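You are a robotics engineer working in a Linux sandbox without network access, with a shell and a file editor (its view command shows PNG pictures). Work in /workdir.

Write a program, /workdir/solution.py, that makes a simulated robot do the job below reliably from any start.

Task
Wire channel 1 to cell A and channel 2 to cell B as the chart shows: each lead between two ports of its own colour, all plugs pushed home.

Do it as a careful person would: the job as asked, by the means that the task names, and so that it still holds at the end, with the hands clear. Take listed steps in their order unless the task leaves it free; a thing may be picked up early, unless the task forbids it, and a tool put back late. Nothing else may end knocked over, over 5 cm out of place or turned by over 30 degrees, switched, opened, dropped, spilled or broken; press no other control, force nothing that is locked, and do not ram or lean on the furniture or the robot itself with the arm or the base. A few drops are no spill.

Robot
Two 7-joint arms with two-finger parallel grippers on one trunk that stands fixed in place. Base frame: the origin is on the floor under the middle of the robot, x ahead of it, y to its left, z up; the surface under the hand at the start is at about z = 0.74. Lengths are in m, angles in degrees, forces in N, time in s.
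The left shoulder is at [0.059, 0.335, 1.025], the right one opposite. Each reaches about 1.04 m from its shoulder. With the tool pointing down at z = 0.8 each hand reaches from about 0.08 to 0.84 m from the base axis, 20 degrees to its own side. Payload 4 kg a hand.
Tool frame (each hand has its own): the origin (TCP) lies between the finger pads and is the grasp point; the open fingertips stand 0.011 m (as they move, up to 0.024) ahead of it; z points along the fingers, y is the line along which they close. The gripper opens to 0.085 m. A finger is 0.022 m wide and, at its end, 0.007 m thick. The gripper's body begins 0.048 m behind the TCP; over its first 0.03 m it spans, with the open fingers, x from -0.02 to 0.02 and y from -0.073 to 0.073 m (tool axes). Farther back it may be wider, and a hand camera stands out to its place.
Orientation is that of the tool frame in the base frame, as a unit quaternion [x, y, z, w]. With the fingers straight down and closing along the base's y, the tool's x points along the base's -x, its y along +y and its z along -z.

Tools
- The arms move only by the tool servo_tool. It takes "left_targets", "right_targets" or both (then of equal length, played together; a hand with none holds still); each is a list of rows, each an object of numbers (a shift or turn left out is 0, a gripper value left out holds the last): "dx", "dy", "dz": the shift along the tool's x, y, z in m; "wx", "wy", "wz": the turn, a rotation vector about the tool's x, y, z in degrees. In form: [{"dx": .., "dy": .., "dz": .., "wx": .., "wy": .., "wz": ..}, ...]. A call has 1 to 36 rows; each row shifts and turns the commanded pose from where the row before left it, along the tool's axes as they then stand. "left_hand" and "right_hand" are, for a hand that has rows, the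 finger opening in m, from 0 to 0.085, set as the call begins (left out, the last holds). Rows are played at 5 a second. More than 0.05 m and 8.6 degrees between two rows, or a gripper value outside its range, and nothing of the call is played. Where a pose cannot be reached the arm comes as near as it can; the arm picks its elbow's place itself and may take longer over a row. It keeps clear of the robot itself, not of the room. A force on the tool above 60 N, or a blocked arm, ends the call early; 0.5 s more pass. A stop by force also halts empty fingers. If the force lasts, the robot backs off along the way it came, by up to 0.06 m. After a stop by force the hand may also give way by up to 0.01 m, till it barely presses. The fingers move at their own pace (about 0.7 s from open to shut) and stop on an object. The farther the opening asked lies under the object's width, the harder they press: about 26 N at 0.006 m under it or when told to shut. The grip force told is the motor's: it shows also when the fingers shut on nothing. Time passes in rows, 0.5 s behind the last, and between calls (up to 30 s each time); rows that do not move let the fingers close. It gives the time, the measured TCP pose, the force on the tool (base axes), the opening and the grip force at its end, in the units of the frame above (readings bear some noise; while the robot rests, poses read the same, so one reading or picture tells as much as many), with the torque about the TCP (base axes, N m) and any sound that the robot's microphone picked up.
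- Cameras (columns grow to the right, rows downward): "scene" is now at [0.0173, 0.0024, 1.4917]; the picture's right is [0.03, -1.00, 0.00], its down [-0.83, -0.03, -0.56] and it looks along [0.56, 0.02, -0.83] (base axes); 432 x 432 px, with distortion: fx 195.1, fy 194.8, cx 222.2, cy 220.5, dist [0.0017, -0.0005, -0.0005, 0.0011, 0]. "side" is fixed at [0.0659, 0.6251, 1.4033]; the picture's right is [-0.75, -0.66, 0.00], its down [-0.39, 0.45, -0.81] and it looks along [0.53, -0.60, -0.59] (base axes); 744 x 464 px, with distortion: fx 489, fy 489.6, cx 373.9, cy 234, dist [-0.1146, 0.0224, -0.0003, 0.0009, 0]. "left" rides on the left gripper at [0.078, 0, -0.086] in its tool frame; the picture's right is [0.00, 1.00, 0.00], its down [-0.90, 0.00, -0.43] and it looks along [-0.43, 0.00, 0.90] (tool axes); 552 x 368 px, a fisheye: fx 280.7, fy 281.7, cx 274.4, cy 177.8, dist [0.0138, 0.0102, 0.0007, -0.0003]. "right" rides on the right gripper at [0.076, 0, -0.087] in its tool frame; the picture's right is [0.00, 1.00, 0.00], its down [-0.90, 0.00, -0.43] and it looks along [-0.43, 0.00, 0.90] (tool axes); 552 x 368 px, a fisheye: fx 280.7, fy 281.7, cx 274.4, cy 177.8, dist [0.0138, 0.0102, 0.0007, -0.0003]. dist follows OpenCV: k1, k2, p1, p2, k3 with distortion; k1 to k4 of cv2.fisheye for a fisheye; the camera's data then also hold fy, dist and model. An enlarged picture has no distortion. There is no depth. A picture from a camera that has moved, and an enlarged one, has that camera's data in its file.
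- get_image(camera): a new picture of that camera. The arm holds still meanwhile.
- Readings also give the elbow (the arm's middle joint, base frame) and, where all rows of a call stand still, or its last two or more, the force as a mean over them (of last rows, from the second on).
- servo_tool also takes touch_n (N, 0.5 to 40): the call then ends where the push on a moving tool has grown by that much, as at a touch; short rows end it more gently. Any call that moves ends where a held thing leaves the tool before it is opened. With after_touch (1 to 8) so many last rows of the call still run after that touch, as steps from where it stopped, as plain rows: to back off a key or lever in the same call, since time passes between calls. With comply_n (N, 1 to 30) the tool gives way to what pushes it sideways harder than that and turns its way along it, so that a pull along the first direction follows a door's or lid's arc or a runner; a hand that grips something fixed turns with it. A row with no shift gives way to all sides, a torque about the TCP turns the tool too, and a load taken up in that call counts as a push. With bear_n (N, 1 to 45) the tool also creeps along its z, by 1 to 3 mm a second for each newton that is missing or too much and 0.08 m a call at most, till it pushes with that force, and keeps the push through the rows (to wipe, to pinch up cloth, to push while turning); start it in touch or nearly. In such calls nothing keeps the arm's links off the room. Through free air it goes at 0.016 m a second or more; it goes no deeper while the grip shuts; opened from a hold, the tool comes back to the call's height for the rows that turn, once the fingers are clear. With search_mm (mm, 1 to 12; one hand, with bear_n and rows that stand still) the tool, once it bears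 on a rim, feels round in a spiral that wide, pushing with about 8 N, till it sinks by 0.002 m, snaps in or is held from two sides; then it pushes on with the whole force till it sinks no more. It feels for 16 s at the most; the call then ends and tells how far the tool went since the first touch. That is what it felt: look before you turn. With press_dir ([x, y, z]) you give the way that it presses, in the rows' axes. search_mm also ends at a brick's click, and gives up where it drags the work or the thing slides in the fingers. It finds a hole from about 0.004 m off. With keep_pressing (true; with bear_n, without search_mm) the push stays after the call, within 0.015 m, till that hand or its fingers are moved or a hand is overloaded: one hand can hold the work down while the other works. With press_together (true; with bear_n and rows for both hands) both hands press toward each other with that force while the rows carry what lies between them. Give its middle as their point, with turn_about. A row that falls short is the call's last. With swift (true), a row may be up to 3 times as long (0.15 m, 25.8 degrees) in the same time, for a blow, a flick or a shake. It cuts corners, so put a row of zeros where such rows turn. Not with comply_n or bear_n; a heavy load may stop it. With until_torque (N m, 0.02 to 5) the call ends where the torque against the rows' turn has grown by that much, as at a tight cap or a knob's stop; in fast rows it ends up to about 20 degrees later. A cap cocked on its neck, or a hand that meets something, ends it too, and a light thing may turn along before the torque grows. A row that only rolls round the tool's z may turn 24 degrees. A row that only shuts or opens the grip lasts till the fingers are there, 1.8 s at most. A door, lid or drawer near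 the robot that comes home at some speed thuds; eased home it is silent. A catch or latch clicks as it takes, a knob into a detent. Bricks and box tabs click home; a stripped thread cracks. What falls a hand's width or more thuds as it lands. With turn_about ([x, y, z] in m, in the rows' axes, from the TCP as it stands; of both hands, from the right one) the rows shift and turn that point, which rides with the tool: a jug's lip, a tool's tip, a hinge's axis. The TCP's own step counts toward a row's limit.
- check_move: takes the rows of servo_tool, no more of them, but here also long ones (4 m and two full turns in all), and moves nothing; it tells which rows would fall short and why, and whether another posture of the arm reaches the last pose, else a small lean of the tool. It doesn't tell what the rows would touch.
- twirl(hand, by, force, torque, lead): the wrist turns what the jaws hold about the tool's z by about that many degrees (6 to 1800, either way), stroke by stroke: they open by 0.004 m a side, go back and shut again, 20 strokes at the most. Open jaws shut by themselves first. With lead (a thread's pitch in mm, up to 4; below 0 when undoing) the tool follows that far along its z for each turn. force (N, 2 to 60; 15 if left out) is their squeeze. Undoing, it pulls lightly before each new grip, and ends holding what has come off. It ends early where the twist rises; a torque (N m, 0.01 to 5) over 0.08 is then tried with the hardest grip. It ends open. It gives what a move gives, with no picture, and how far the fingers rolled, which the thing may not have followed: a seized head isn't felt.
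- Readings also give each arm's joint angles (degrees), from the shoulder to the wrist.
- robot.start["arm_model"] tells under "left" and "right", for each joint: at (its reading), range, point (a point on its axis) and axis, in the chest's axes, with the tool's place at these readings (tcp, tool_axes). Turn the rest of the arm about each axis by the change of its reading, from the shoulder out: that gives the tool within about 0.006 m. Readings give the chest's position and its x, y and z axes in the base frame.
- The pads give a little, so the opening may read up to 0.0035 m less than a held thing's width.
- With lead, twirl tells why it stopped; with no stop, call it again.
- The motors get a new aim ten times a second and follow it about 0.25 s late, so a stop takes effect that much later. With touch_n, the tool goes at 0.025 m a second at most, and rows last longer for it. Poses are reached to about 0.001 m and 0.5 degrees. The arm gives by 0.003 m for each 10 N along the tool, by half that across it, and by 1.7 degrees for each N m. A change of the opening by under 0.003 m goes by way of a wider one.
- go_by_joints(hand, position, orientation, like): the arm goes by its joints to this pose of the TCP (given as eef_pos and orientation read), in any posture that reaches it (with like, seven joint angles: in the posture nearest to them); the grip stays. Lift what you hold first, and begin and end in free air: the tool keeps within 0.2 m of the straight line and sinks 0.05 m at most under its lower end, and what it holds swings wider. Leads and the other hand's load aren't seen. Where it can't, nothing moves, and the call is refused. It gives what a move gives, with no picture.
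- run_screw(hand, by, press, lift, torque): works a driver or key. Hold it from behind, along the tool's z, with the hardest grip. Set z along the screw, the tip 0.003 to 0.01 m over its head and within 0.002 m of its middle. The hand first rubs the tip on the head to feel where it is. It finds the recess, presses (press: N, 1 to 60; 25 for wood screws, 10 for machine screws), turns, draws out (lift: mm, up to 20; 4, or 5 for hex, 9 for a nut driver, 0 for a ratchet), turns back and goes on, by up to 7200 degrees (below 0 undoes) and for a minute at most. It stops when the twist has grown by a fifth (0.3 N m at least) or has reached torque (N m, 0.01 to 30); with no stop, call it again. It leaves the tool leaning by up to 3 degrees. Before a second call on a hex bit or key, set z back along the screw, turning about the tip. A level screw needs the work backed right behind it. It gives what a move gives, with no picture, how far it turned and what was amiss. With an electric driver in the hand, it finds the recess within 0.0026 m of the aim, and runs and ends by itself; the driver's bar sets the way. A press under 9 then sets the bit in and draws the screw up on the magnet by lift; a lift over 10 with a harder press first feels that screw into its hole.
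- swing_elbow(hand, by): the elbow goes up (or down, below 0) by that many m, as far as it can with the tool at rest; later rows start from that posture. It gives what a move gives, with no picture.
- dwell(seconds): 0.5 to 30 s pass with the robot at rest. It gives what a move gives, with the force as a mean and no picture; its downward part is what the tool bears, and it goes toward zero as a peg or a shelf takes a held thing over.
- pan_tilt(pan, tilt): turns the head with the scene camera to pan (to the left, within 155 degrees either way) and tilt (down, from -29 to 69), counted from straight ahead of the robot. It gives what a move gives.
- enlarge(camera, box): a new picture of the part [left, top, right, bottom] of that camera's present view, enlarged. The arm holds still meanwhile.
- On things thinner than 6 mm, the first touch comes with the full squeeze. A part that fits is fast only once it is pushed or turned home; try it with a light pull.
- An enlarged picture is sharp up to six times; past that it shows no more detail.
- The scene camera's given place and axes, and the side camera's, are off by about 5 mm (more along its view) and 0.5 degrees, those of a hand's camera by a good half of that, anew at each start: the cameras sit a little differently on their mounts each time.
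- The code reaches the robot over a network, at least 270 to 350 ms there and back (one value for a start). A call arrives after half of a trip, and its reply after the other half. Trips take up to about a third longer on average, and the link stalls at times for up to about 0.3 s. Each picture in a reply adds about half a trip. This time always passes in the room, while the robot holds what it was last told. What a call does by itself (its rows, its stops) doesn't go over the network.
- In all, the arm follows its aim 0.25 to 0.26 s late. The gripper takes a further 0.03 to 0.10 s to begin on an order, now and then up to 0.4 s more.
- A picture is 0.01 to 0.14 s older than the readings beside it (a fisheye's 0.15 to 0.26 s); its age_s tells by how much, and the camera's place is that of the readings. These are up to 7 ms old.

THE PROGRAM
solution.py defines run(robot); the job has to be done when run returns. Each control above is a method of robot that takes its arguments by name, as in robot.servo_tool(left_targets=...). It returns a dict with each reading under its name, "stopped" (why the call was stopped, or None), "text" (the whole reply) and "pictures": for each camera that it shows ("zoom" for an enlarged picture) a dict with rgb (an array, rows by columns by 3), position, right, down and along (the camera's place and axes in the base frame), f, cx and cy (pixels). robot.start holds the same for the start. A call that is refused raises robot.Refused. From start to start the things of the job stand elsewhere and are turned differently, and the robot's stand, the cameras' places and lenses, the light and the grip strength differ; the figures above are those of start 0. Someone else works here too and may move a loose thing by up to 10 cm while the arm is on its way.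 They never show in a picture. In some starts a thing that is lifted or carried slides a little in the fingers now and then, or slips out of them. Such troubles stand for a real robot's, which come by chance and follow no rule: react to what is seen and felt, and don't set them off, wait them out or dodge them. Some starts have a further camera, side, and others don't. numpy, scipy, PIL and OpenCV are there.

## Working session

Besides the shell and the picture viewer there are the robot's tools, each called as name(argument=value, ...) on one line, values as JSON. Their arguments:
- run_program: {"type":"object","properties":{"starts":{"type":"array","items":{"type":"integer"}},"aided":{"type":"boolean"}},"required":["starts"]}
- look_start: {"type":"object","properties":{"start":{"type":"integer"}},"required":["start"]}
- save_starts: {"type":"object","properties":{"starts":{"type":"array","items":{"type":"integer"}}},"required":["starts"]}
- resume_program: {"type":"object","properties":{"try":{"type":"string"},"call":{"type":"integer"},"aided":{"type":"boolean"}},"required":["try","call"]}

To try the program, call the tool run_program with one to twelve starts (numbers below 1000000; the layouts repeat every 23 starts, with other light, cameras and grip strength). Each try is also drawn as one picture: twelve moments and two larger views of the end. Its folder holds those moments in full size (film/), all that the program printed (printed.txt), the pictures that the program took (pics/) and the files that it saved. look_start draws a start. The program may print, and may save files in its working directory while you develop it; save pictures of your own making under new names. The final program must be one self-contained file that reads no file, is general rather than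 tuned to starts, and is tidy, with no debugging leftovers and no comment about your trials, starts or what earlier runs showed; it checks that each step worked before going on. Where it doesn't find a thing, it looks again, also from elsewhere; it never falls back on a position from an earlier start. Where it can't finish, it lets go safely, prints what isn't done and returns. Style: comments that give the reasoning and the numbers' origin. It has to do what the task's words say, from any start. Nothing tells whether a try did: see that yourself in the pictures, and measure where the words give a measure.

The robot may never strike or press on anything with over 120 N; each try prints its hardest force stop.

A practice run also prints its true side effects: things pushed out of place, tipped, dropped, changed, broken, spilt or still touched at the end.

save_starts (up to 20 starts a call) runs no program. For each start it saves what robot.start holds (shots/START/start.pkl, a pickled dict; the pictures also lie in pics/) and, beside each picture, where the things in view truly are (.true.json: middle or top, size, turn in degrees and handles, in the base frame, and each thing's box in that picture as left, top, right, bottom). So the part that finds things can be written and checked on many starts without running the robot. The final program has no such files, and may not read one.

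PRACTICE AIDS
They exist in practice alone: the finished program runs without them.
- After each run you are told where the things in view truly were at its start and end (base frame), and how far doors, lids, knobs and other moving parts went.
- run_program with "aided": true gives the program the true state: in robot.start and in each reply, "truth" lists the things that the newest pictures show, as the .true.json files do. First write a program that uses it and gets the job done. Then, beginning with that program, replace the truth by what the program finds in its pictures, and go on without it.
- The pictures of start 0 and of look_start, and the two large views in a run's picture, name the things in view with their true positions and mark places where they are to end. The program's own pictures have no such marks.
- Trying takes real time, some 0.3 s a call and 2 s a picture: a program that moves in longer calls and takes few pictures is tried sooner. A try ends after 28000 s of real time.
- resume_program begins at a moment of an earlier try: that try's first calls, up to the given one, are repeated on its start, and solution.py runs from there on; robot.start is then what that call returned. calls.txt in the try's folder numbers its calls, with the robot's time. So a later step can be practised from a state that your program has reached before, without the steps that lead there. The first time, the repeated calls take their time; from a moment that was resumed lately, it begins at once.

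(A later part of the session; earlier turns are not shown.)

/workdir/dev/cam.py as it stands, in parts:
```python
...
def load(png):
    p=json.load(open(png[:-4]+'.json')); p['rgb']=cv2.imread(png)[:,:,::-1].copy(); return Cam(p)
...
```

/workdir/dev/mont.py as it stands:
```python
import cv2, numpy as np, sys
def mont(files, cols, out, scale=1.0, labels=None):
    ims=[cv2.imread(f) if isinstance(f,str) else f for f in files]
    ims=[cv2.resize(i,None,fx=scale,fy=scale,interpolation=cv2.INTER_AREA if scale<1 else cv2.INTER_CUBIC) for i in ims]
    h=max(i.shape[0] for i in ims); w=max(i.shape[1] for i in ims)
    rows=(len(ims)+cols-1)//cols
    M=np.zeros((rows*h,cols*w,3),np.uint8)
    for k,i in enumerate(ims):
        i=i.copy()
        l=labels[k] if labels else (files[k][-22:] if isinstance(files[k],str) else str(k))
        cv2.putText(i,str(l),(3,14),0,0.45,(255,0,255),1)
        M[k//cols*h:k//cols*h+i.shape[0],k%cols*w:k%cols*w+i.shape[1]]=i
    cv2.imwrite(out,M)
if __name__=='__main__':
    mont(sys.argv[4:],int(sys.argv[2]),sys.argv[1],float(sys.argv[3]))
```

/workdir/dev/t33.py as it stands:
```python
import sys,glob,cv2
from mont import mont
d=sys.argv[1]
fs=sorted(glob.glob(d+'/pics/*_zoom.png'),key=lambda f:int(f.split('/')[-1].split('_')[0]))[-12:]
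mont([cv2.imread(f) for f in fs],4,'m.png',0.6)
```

View /workdir/dev/m023.png

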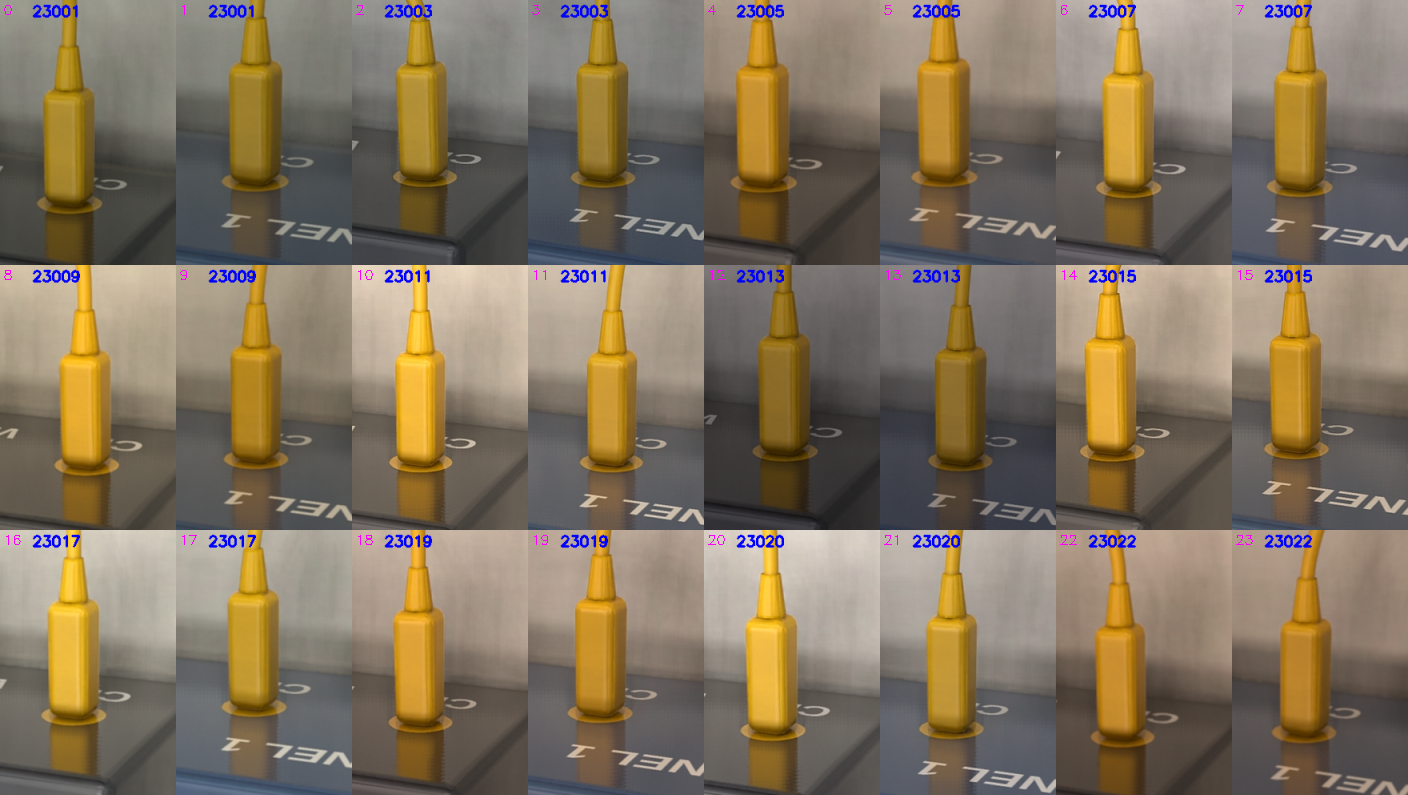

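View /workdir/dev/m20721.png

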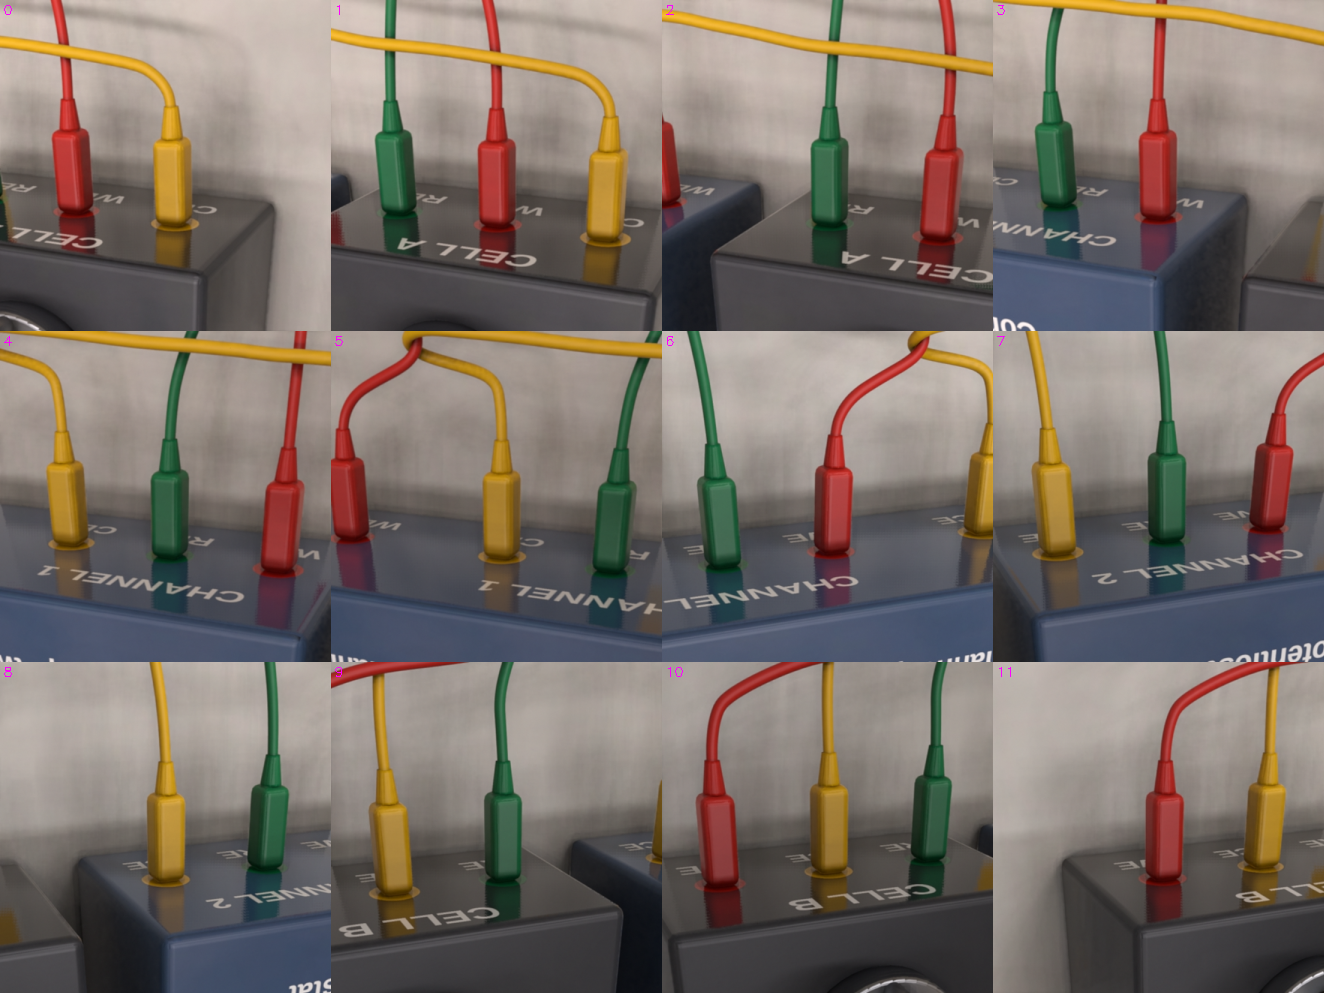

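View /workdir/dev/m23003.png

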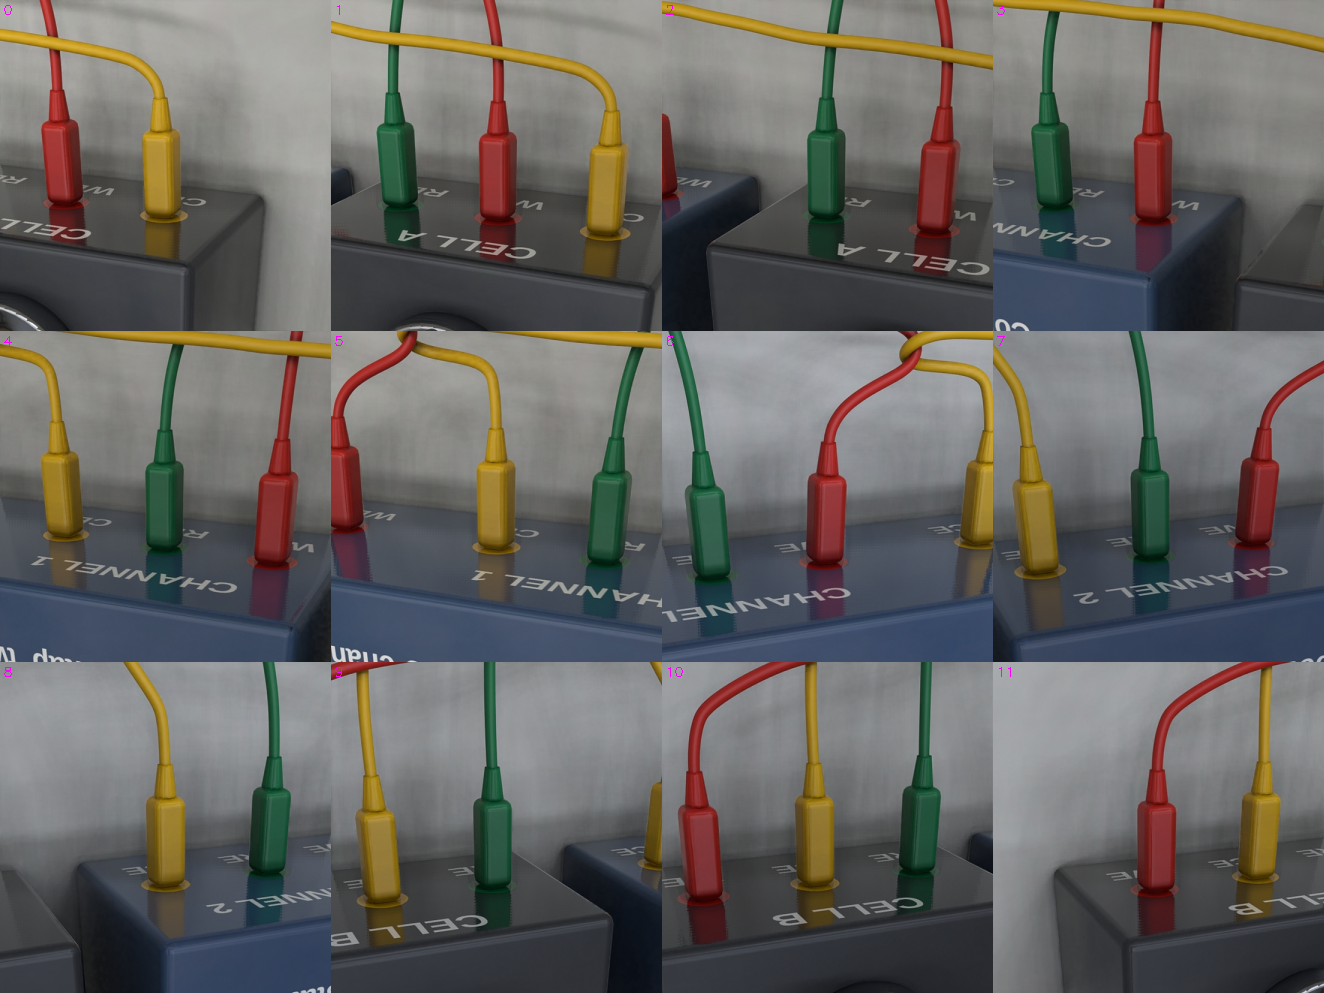

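```bash
cd /workdir/dev && cat > t35.py <<'E'
import sys,glob,cv2,json
from mont import mont
ims=[]
for d in sys.argv[1:]:
    fs=sorted(glob.glob(d+'/pics/*_zoom.png'),key=lambda f:int(f.split('/')[-1].split('_')[0]))
    wide=[f for f in fs if json.load(open(f[:-4]+'.json'))['f']<500]
    print(d,wide[-4:])
    ims+=[cv2.imread(f) for f in wide[-4:]]
mont(ims,4,'m.png',0.7)
E
python3 t35.py ../runs/023_start23019 ../runs/022_start20719 ../runs/023_start23015 && cp m.png mw.png; python3 t33.py ../runs/023_start23019; sed -n 1590,1717p ../solution.py
```

```text
../runs/023_start23019 ['../runs/023_start23019/pics/544_zoom.png', '../runs/023_start23019/pics/545_zoom.png', '../runs/023_start23019/pics/547_zoom.png', '../runs/023_start23019/pics/548_zoom.png']
../runs/022_start20719 ['../runs/022_start20719/pics/573_zoom.png', '../runs/022_start20719/pics/574_zoom.png', '../runs/022_start20719/pics/576_zoom.png', '../runs/022_start20719/pics/577_zoom.png']
../runs/023_start23015 ['../runs/023_start23015/pics/653_zoom.png', '../runs/023_start23015/pics/654_zoom.png', '../runs/023_start23015/pics/656_zoom.png', '../runs/023_start23015/pics/657_zoom.png']

def ranked_tasks(scene, ports, record):
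    """Everything that could be done next, the best first."""
    def ranked(tasks):
        return sorted(tasks, key=lambda task: task.cost)

    # What is wrong at a port is put right before more leads cover it.
    for plug in sorted(record.to_pull(scene, ports), key=lambda plug: abs(scene.row.left(plug.place))):
        yield from ranked(shift_tasks(scene, plug, plug.port, [], record.tried, 0))
    for plug in record.to_push(scene):
        yield from ranked(insert_tasks(scene, plug, plug.port, [], 0))
    order, tasks = best_order(scene, open_leads(scene, ports)), []
    for rank, lead in enumerate(order):
        # A lead that is very hard to get at gives way to the next one.
        tasks = ranked(tasks + [replace(task, cost=task.cost + 25 * rank) for task in lead_tasks(
            scene, lead, [other for other in order if other is not lead], record.tried)])
        while tasks and tasks[0].cost < 25 * (rank + 1):
            yield tasks.pop(0)
    yield from tasks


def choose(hands, row, tasks):
    """The first task that a hand can reach, with that hand. A port's own hand has measured it."""
    for task in itertools.islice(tasks, 60):
        on_left = row.left((task.port or task.grasp.plug).place) > 0
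        for hand in hands if on_left else hands[::-1]:
            if hand.can_reach(task):
                return hand, task
    return None, None


# ------------------------------------------------------------------------------------- the job

# Twelve plugs take twelve rounds; the rest is for clearing the way and for second tries.
MOST_ROUNDS, MOST_PUSHES, MOST_PULLS = 80, 2, 4
SECOND_LOOKS = ((0.05, 0.05), (-0.03, -0.06), (0.07, -0.04), (-0.02, 0.08))


class Record:
    """What has been tried, and what is known of the ports beyond what a survey shows."""

    def __init__(self):
        self.tried, self.joined, self.home = [], {}, set()
        self.pushes, self.pulls = Counter(), Counter()

    def take_stock(self, scene, ports, gauge):
        for plug in scene.seated():
            port = plug.port
            if plug.partner and plug.partner.port is mate_of(port, ports):
                self.joined[port] = plug.partner.port
            # A tug on its cable can draw a plug out again. So it is gauged anew if the survey, which
            # is good to 2 mm, shows a gap, and in any case once all ports are filled.
            if plug.gap(port) > 0.002 or len(scene.seated()) == len(ports):
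                self.home.discard(port)
            if port in self.home:
                continue
            gap = gauge.gap(port)
            if gap < FLUSH:
                self.pushes[port] = 0
            # What remains after pushing and is too narrow for a cable is the plug's play in its port.
            if gap < (FLUSH if self.pushes[port] < MOST_PUSHES else 2 * FLUSH):
                self.home.add(port)

    def begin(self, task):
        self.tried.append(task.grasp.path)
        seated_in = task.grasp.plug.port
        if seated_in:
            (self.pushes if task.port else self.pulls)[seated_in] += 1
        elif task.port:
            self.home.discard(task.port)
            self.pushes[task.port] = 0
            self.joined.pop(self.joined.pop(task.port, None), None)

    def standing_out(self, scene):
        return [plug for plug in scene.seated() if plug.port not in self.home]

    def to_push(self, scene):
        return [plug for plug in self.standing_out(scene) if self.pushes[plug.port] < MOST_PUSHES]

    def to_pull(self, scene, ports):
        """What pushing does not bring home has something behind it."""
        blocked = [plug for plug in self.standing_out(scene) if self.pushes[plug.port] >= MOST_PUSHES]
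        return [plug for plug in blocked + miswired(scene, ports) if self.pulls[plug.port] < MOST_PULLS]

    def faults(self, scene, ports):
        filled = [plug.port for plug in scene.seated()]
        return ([f"the {port.name} is empty" for port in ports if port not in filled]
                + [f"the plug in the {plug.port.name} is not home" for plug in self.standing_out(scene)]
                + [f"the lead in the {plug.port.name} goes elsewhere" for plug in miswired(scene, ports)])


def wire(rig, hands, row, ports):
    """Works until the wiring is seen to be complete; gives what is still amiss."""
    record, gauge, idle = Record(), Gauge(rig, row, ports), 0
    for count in itertools.count():
        scene = survey(rig, row, ports, record.joined, SECOND_LOOKS[count % len(SECOND_LOOKS)])
        record.take_stock(scene, ports, gauge)
        hand, task = choose(hands, row, ranked_tasks(scene, ports, record))
        idle = 0 if task else idle + 1
        faults = record.faults(scene, ports)
        if count == MOST_ROUNDS or idle > len(SECOND_LOOKS) or not (task or faults):
            return faults
        if not task:
            continue
        record.begin(task)
        try:
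            # Only grasps that led nowhere are to be avoided later.
            if hand.perform(task):
                record.tried.pop()
        except Setback as setback:
            print(f"Trying again, as {setback}.")
        hand.let_go()


def run(robot):
    rig = Rig(robot)
    hands = []
    try:
        row, ports = find_ports(rig)
        hands = [Hand(rig, name, row) for name in HANDS]
        amiss = wire(rig, hands, row, ports)
        rig.move({name: [row.rest_pose(name)] for name in HANDS})
    except (GiveUp, robot.Refused) as trouble:
        amiss = [f"the wiring was broken off: {trouble}"]
        for hand in hands:
            if hand.pose()[0][2] < TABLE_Z + 0.15:
                hand.let_go()
    print("Not done: " + "; ".join(amiss) if amiss else "All twelve plugs are home.")
```

View /workdir/dev/mw.png

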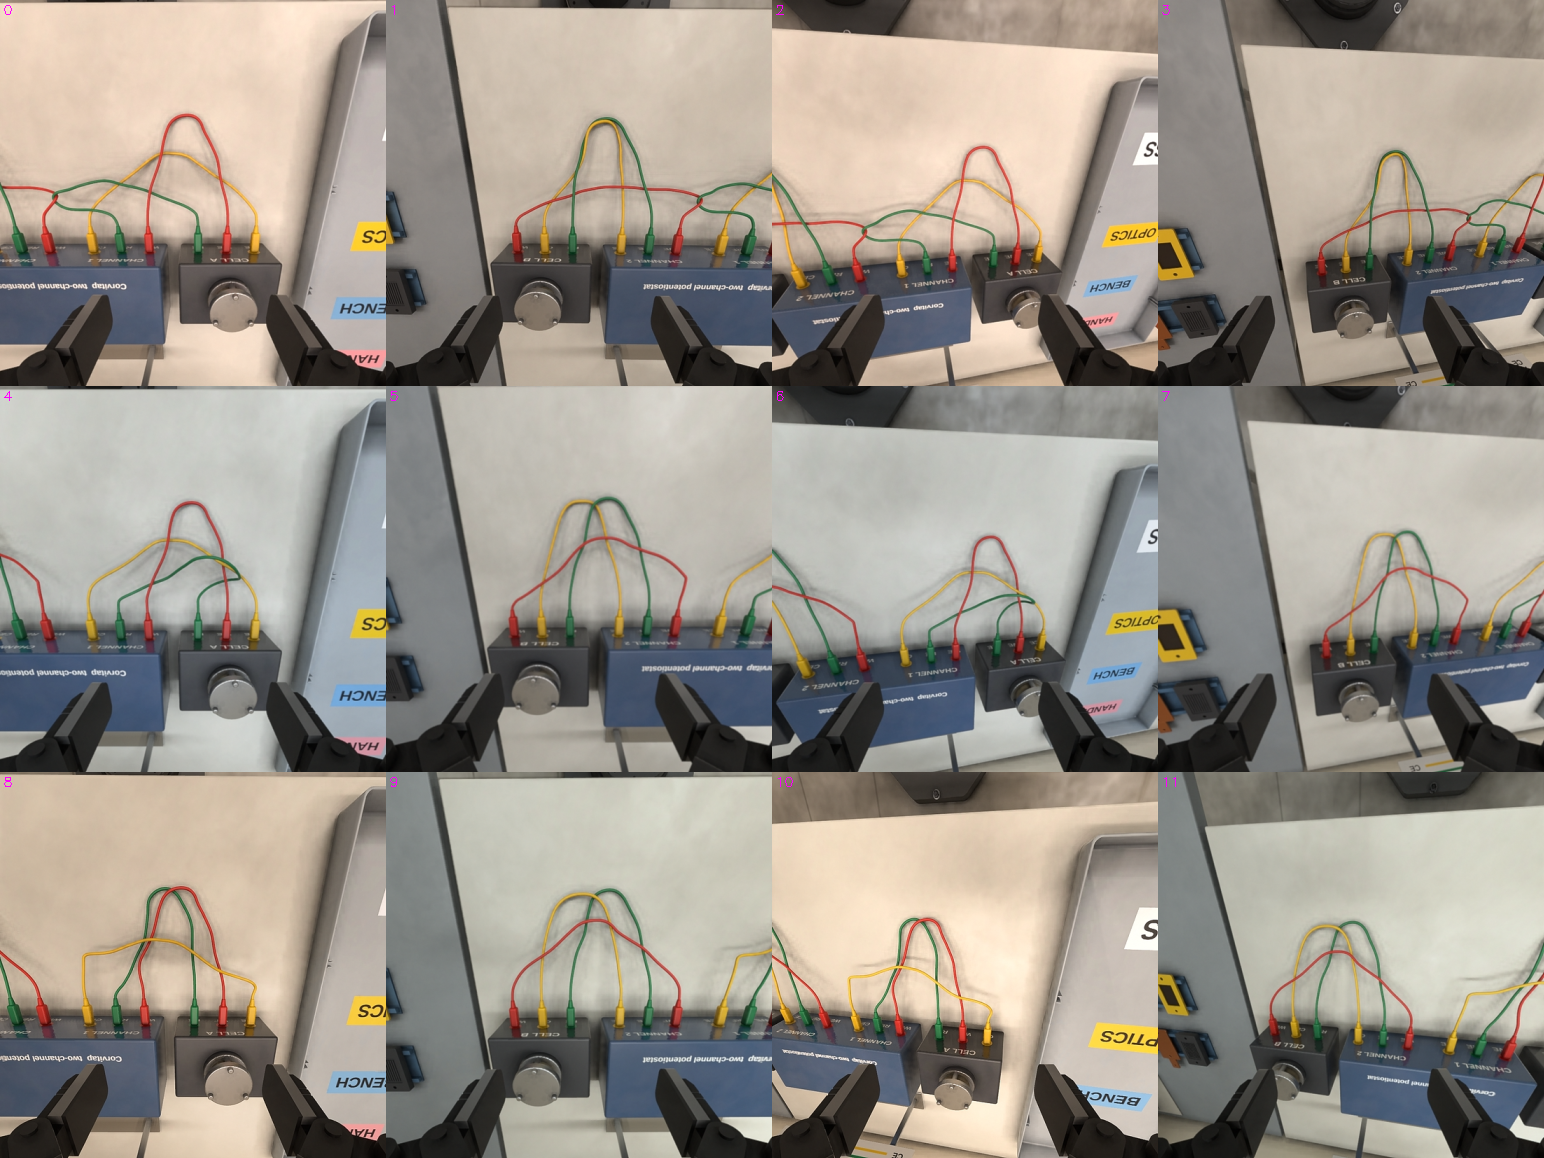

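View /workdir/dev/m.png

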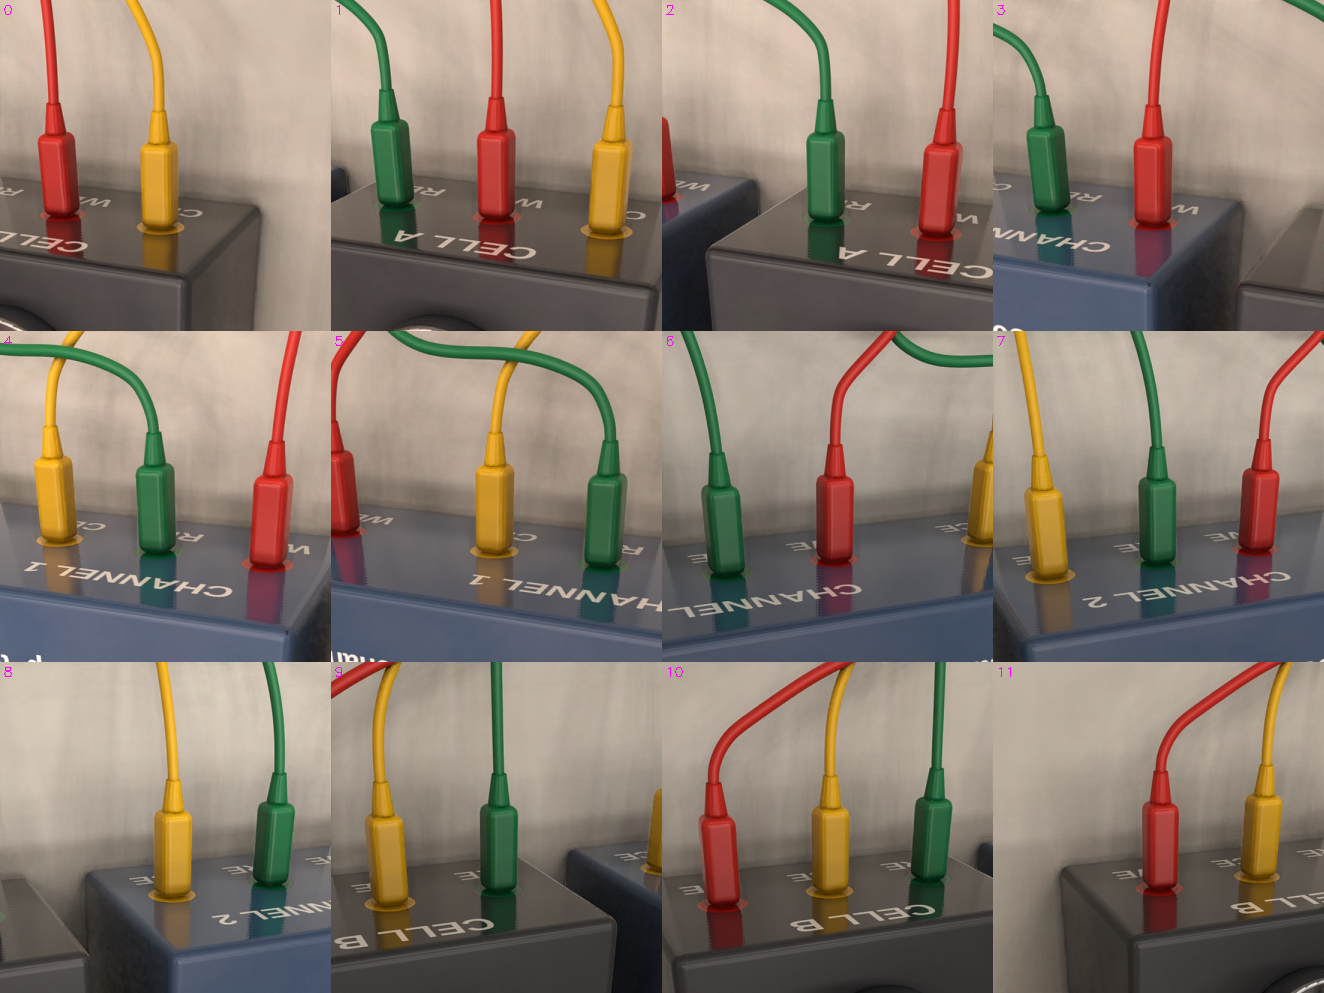

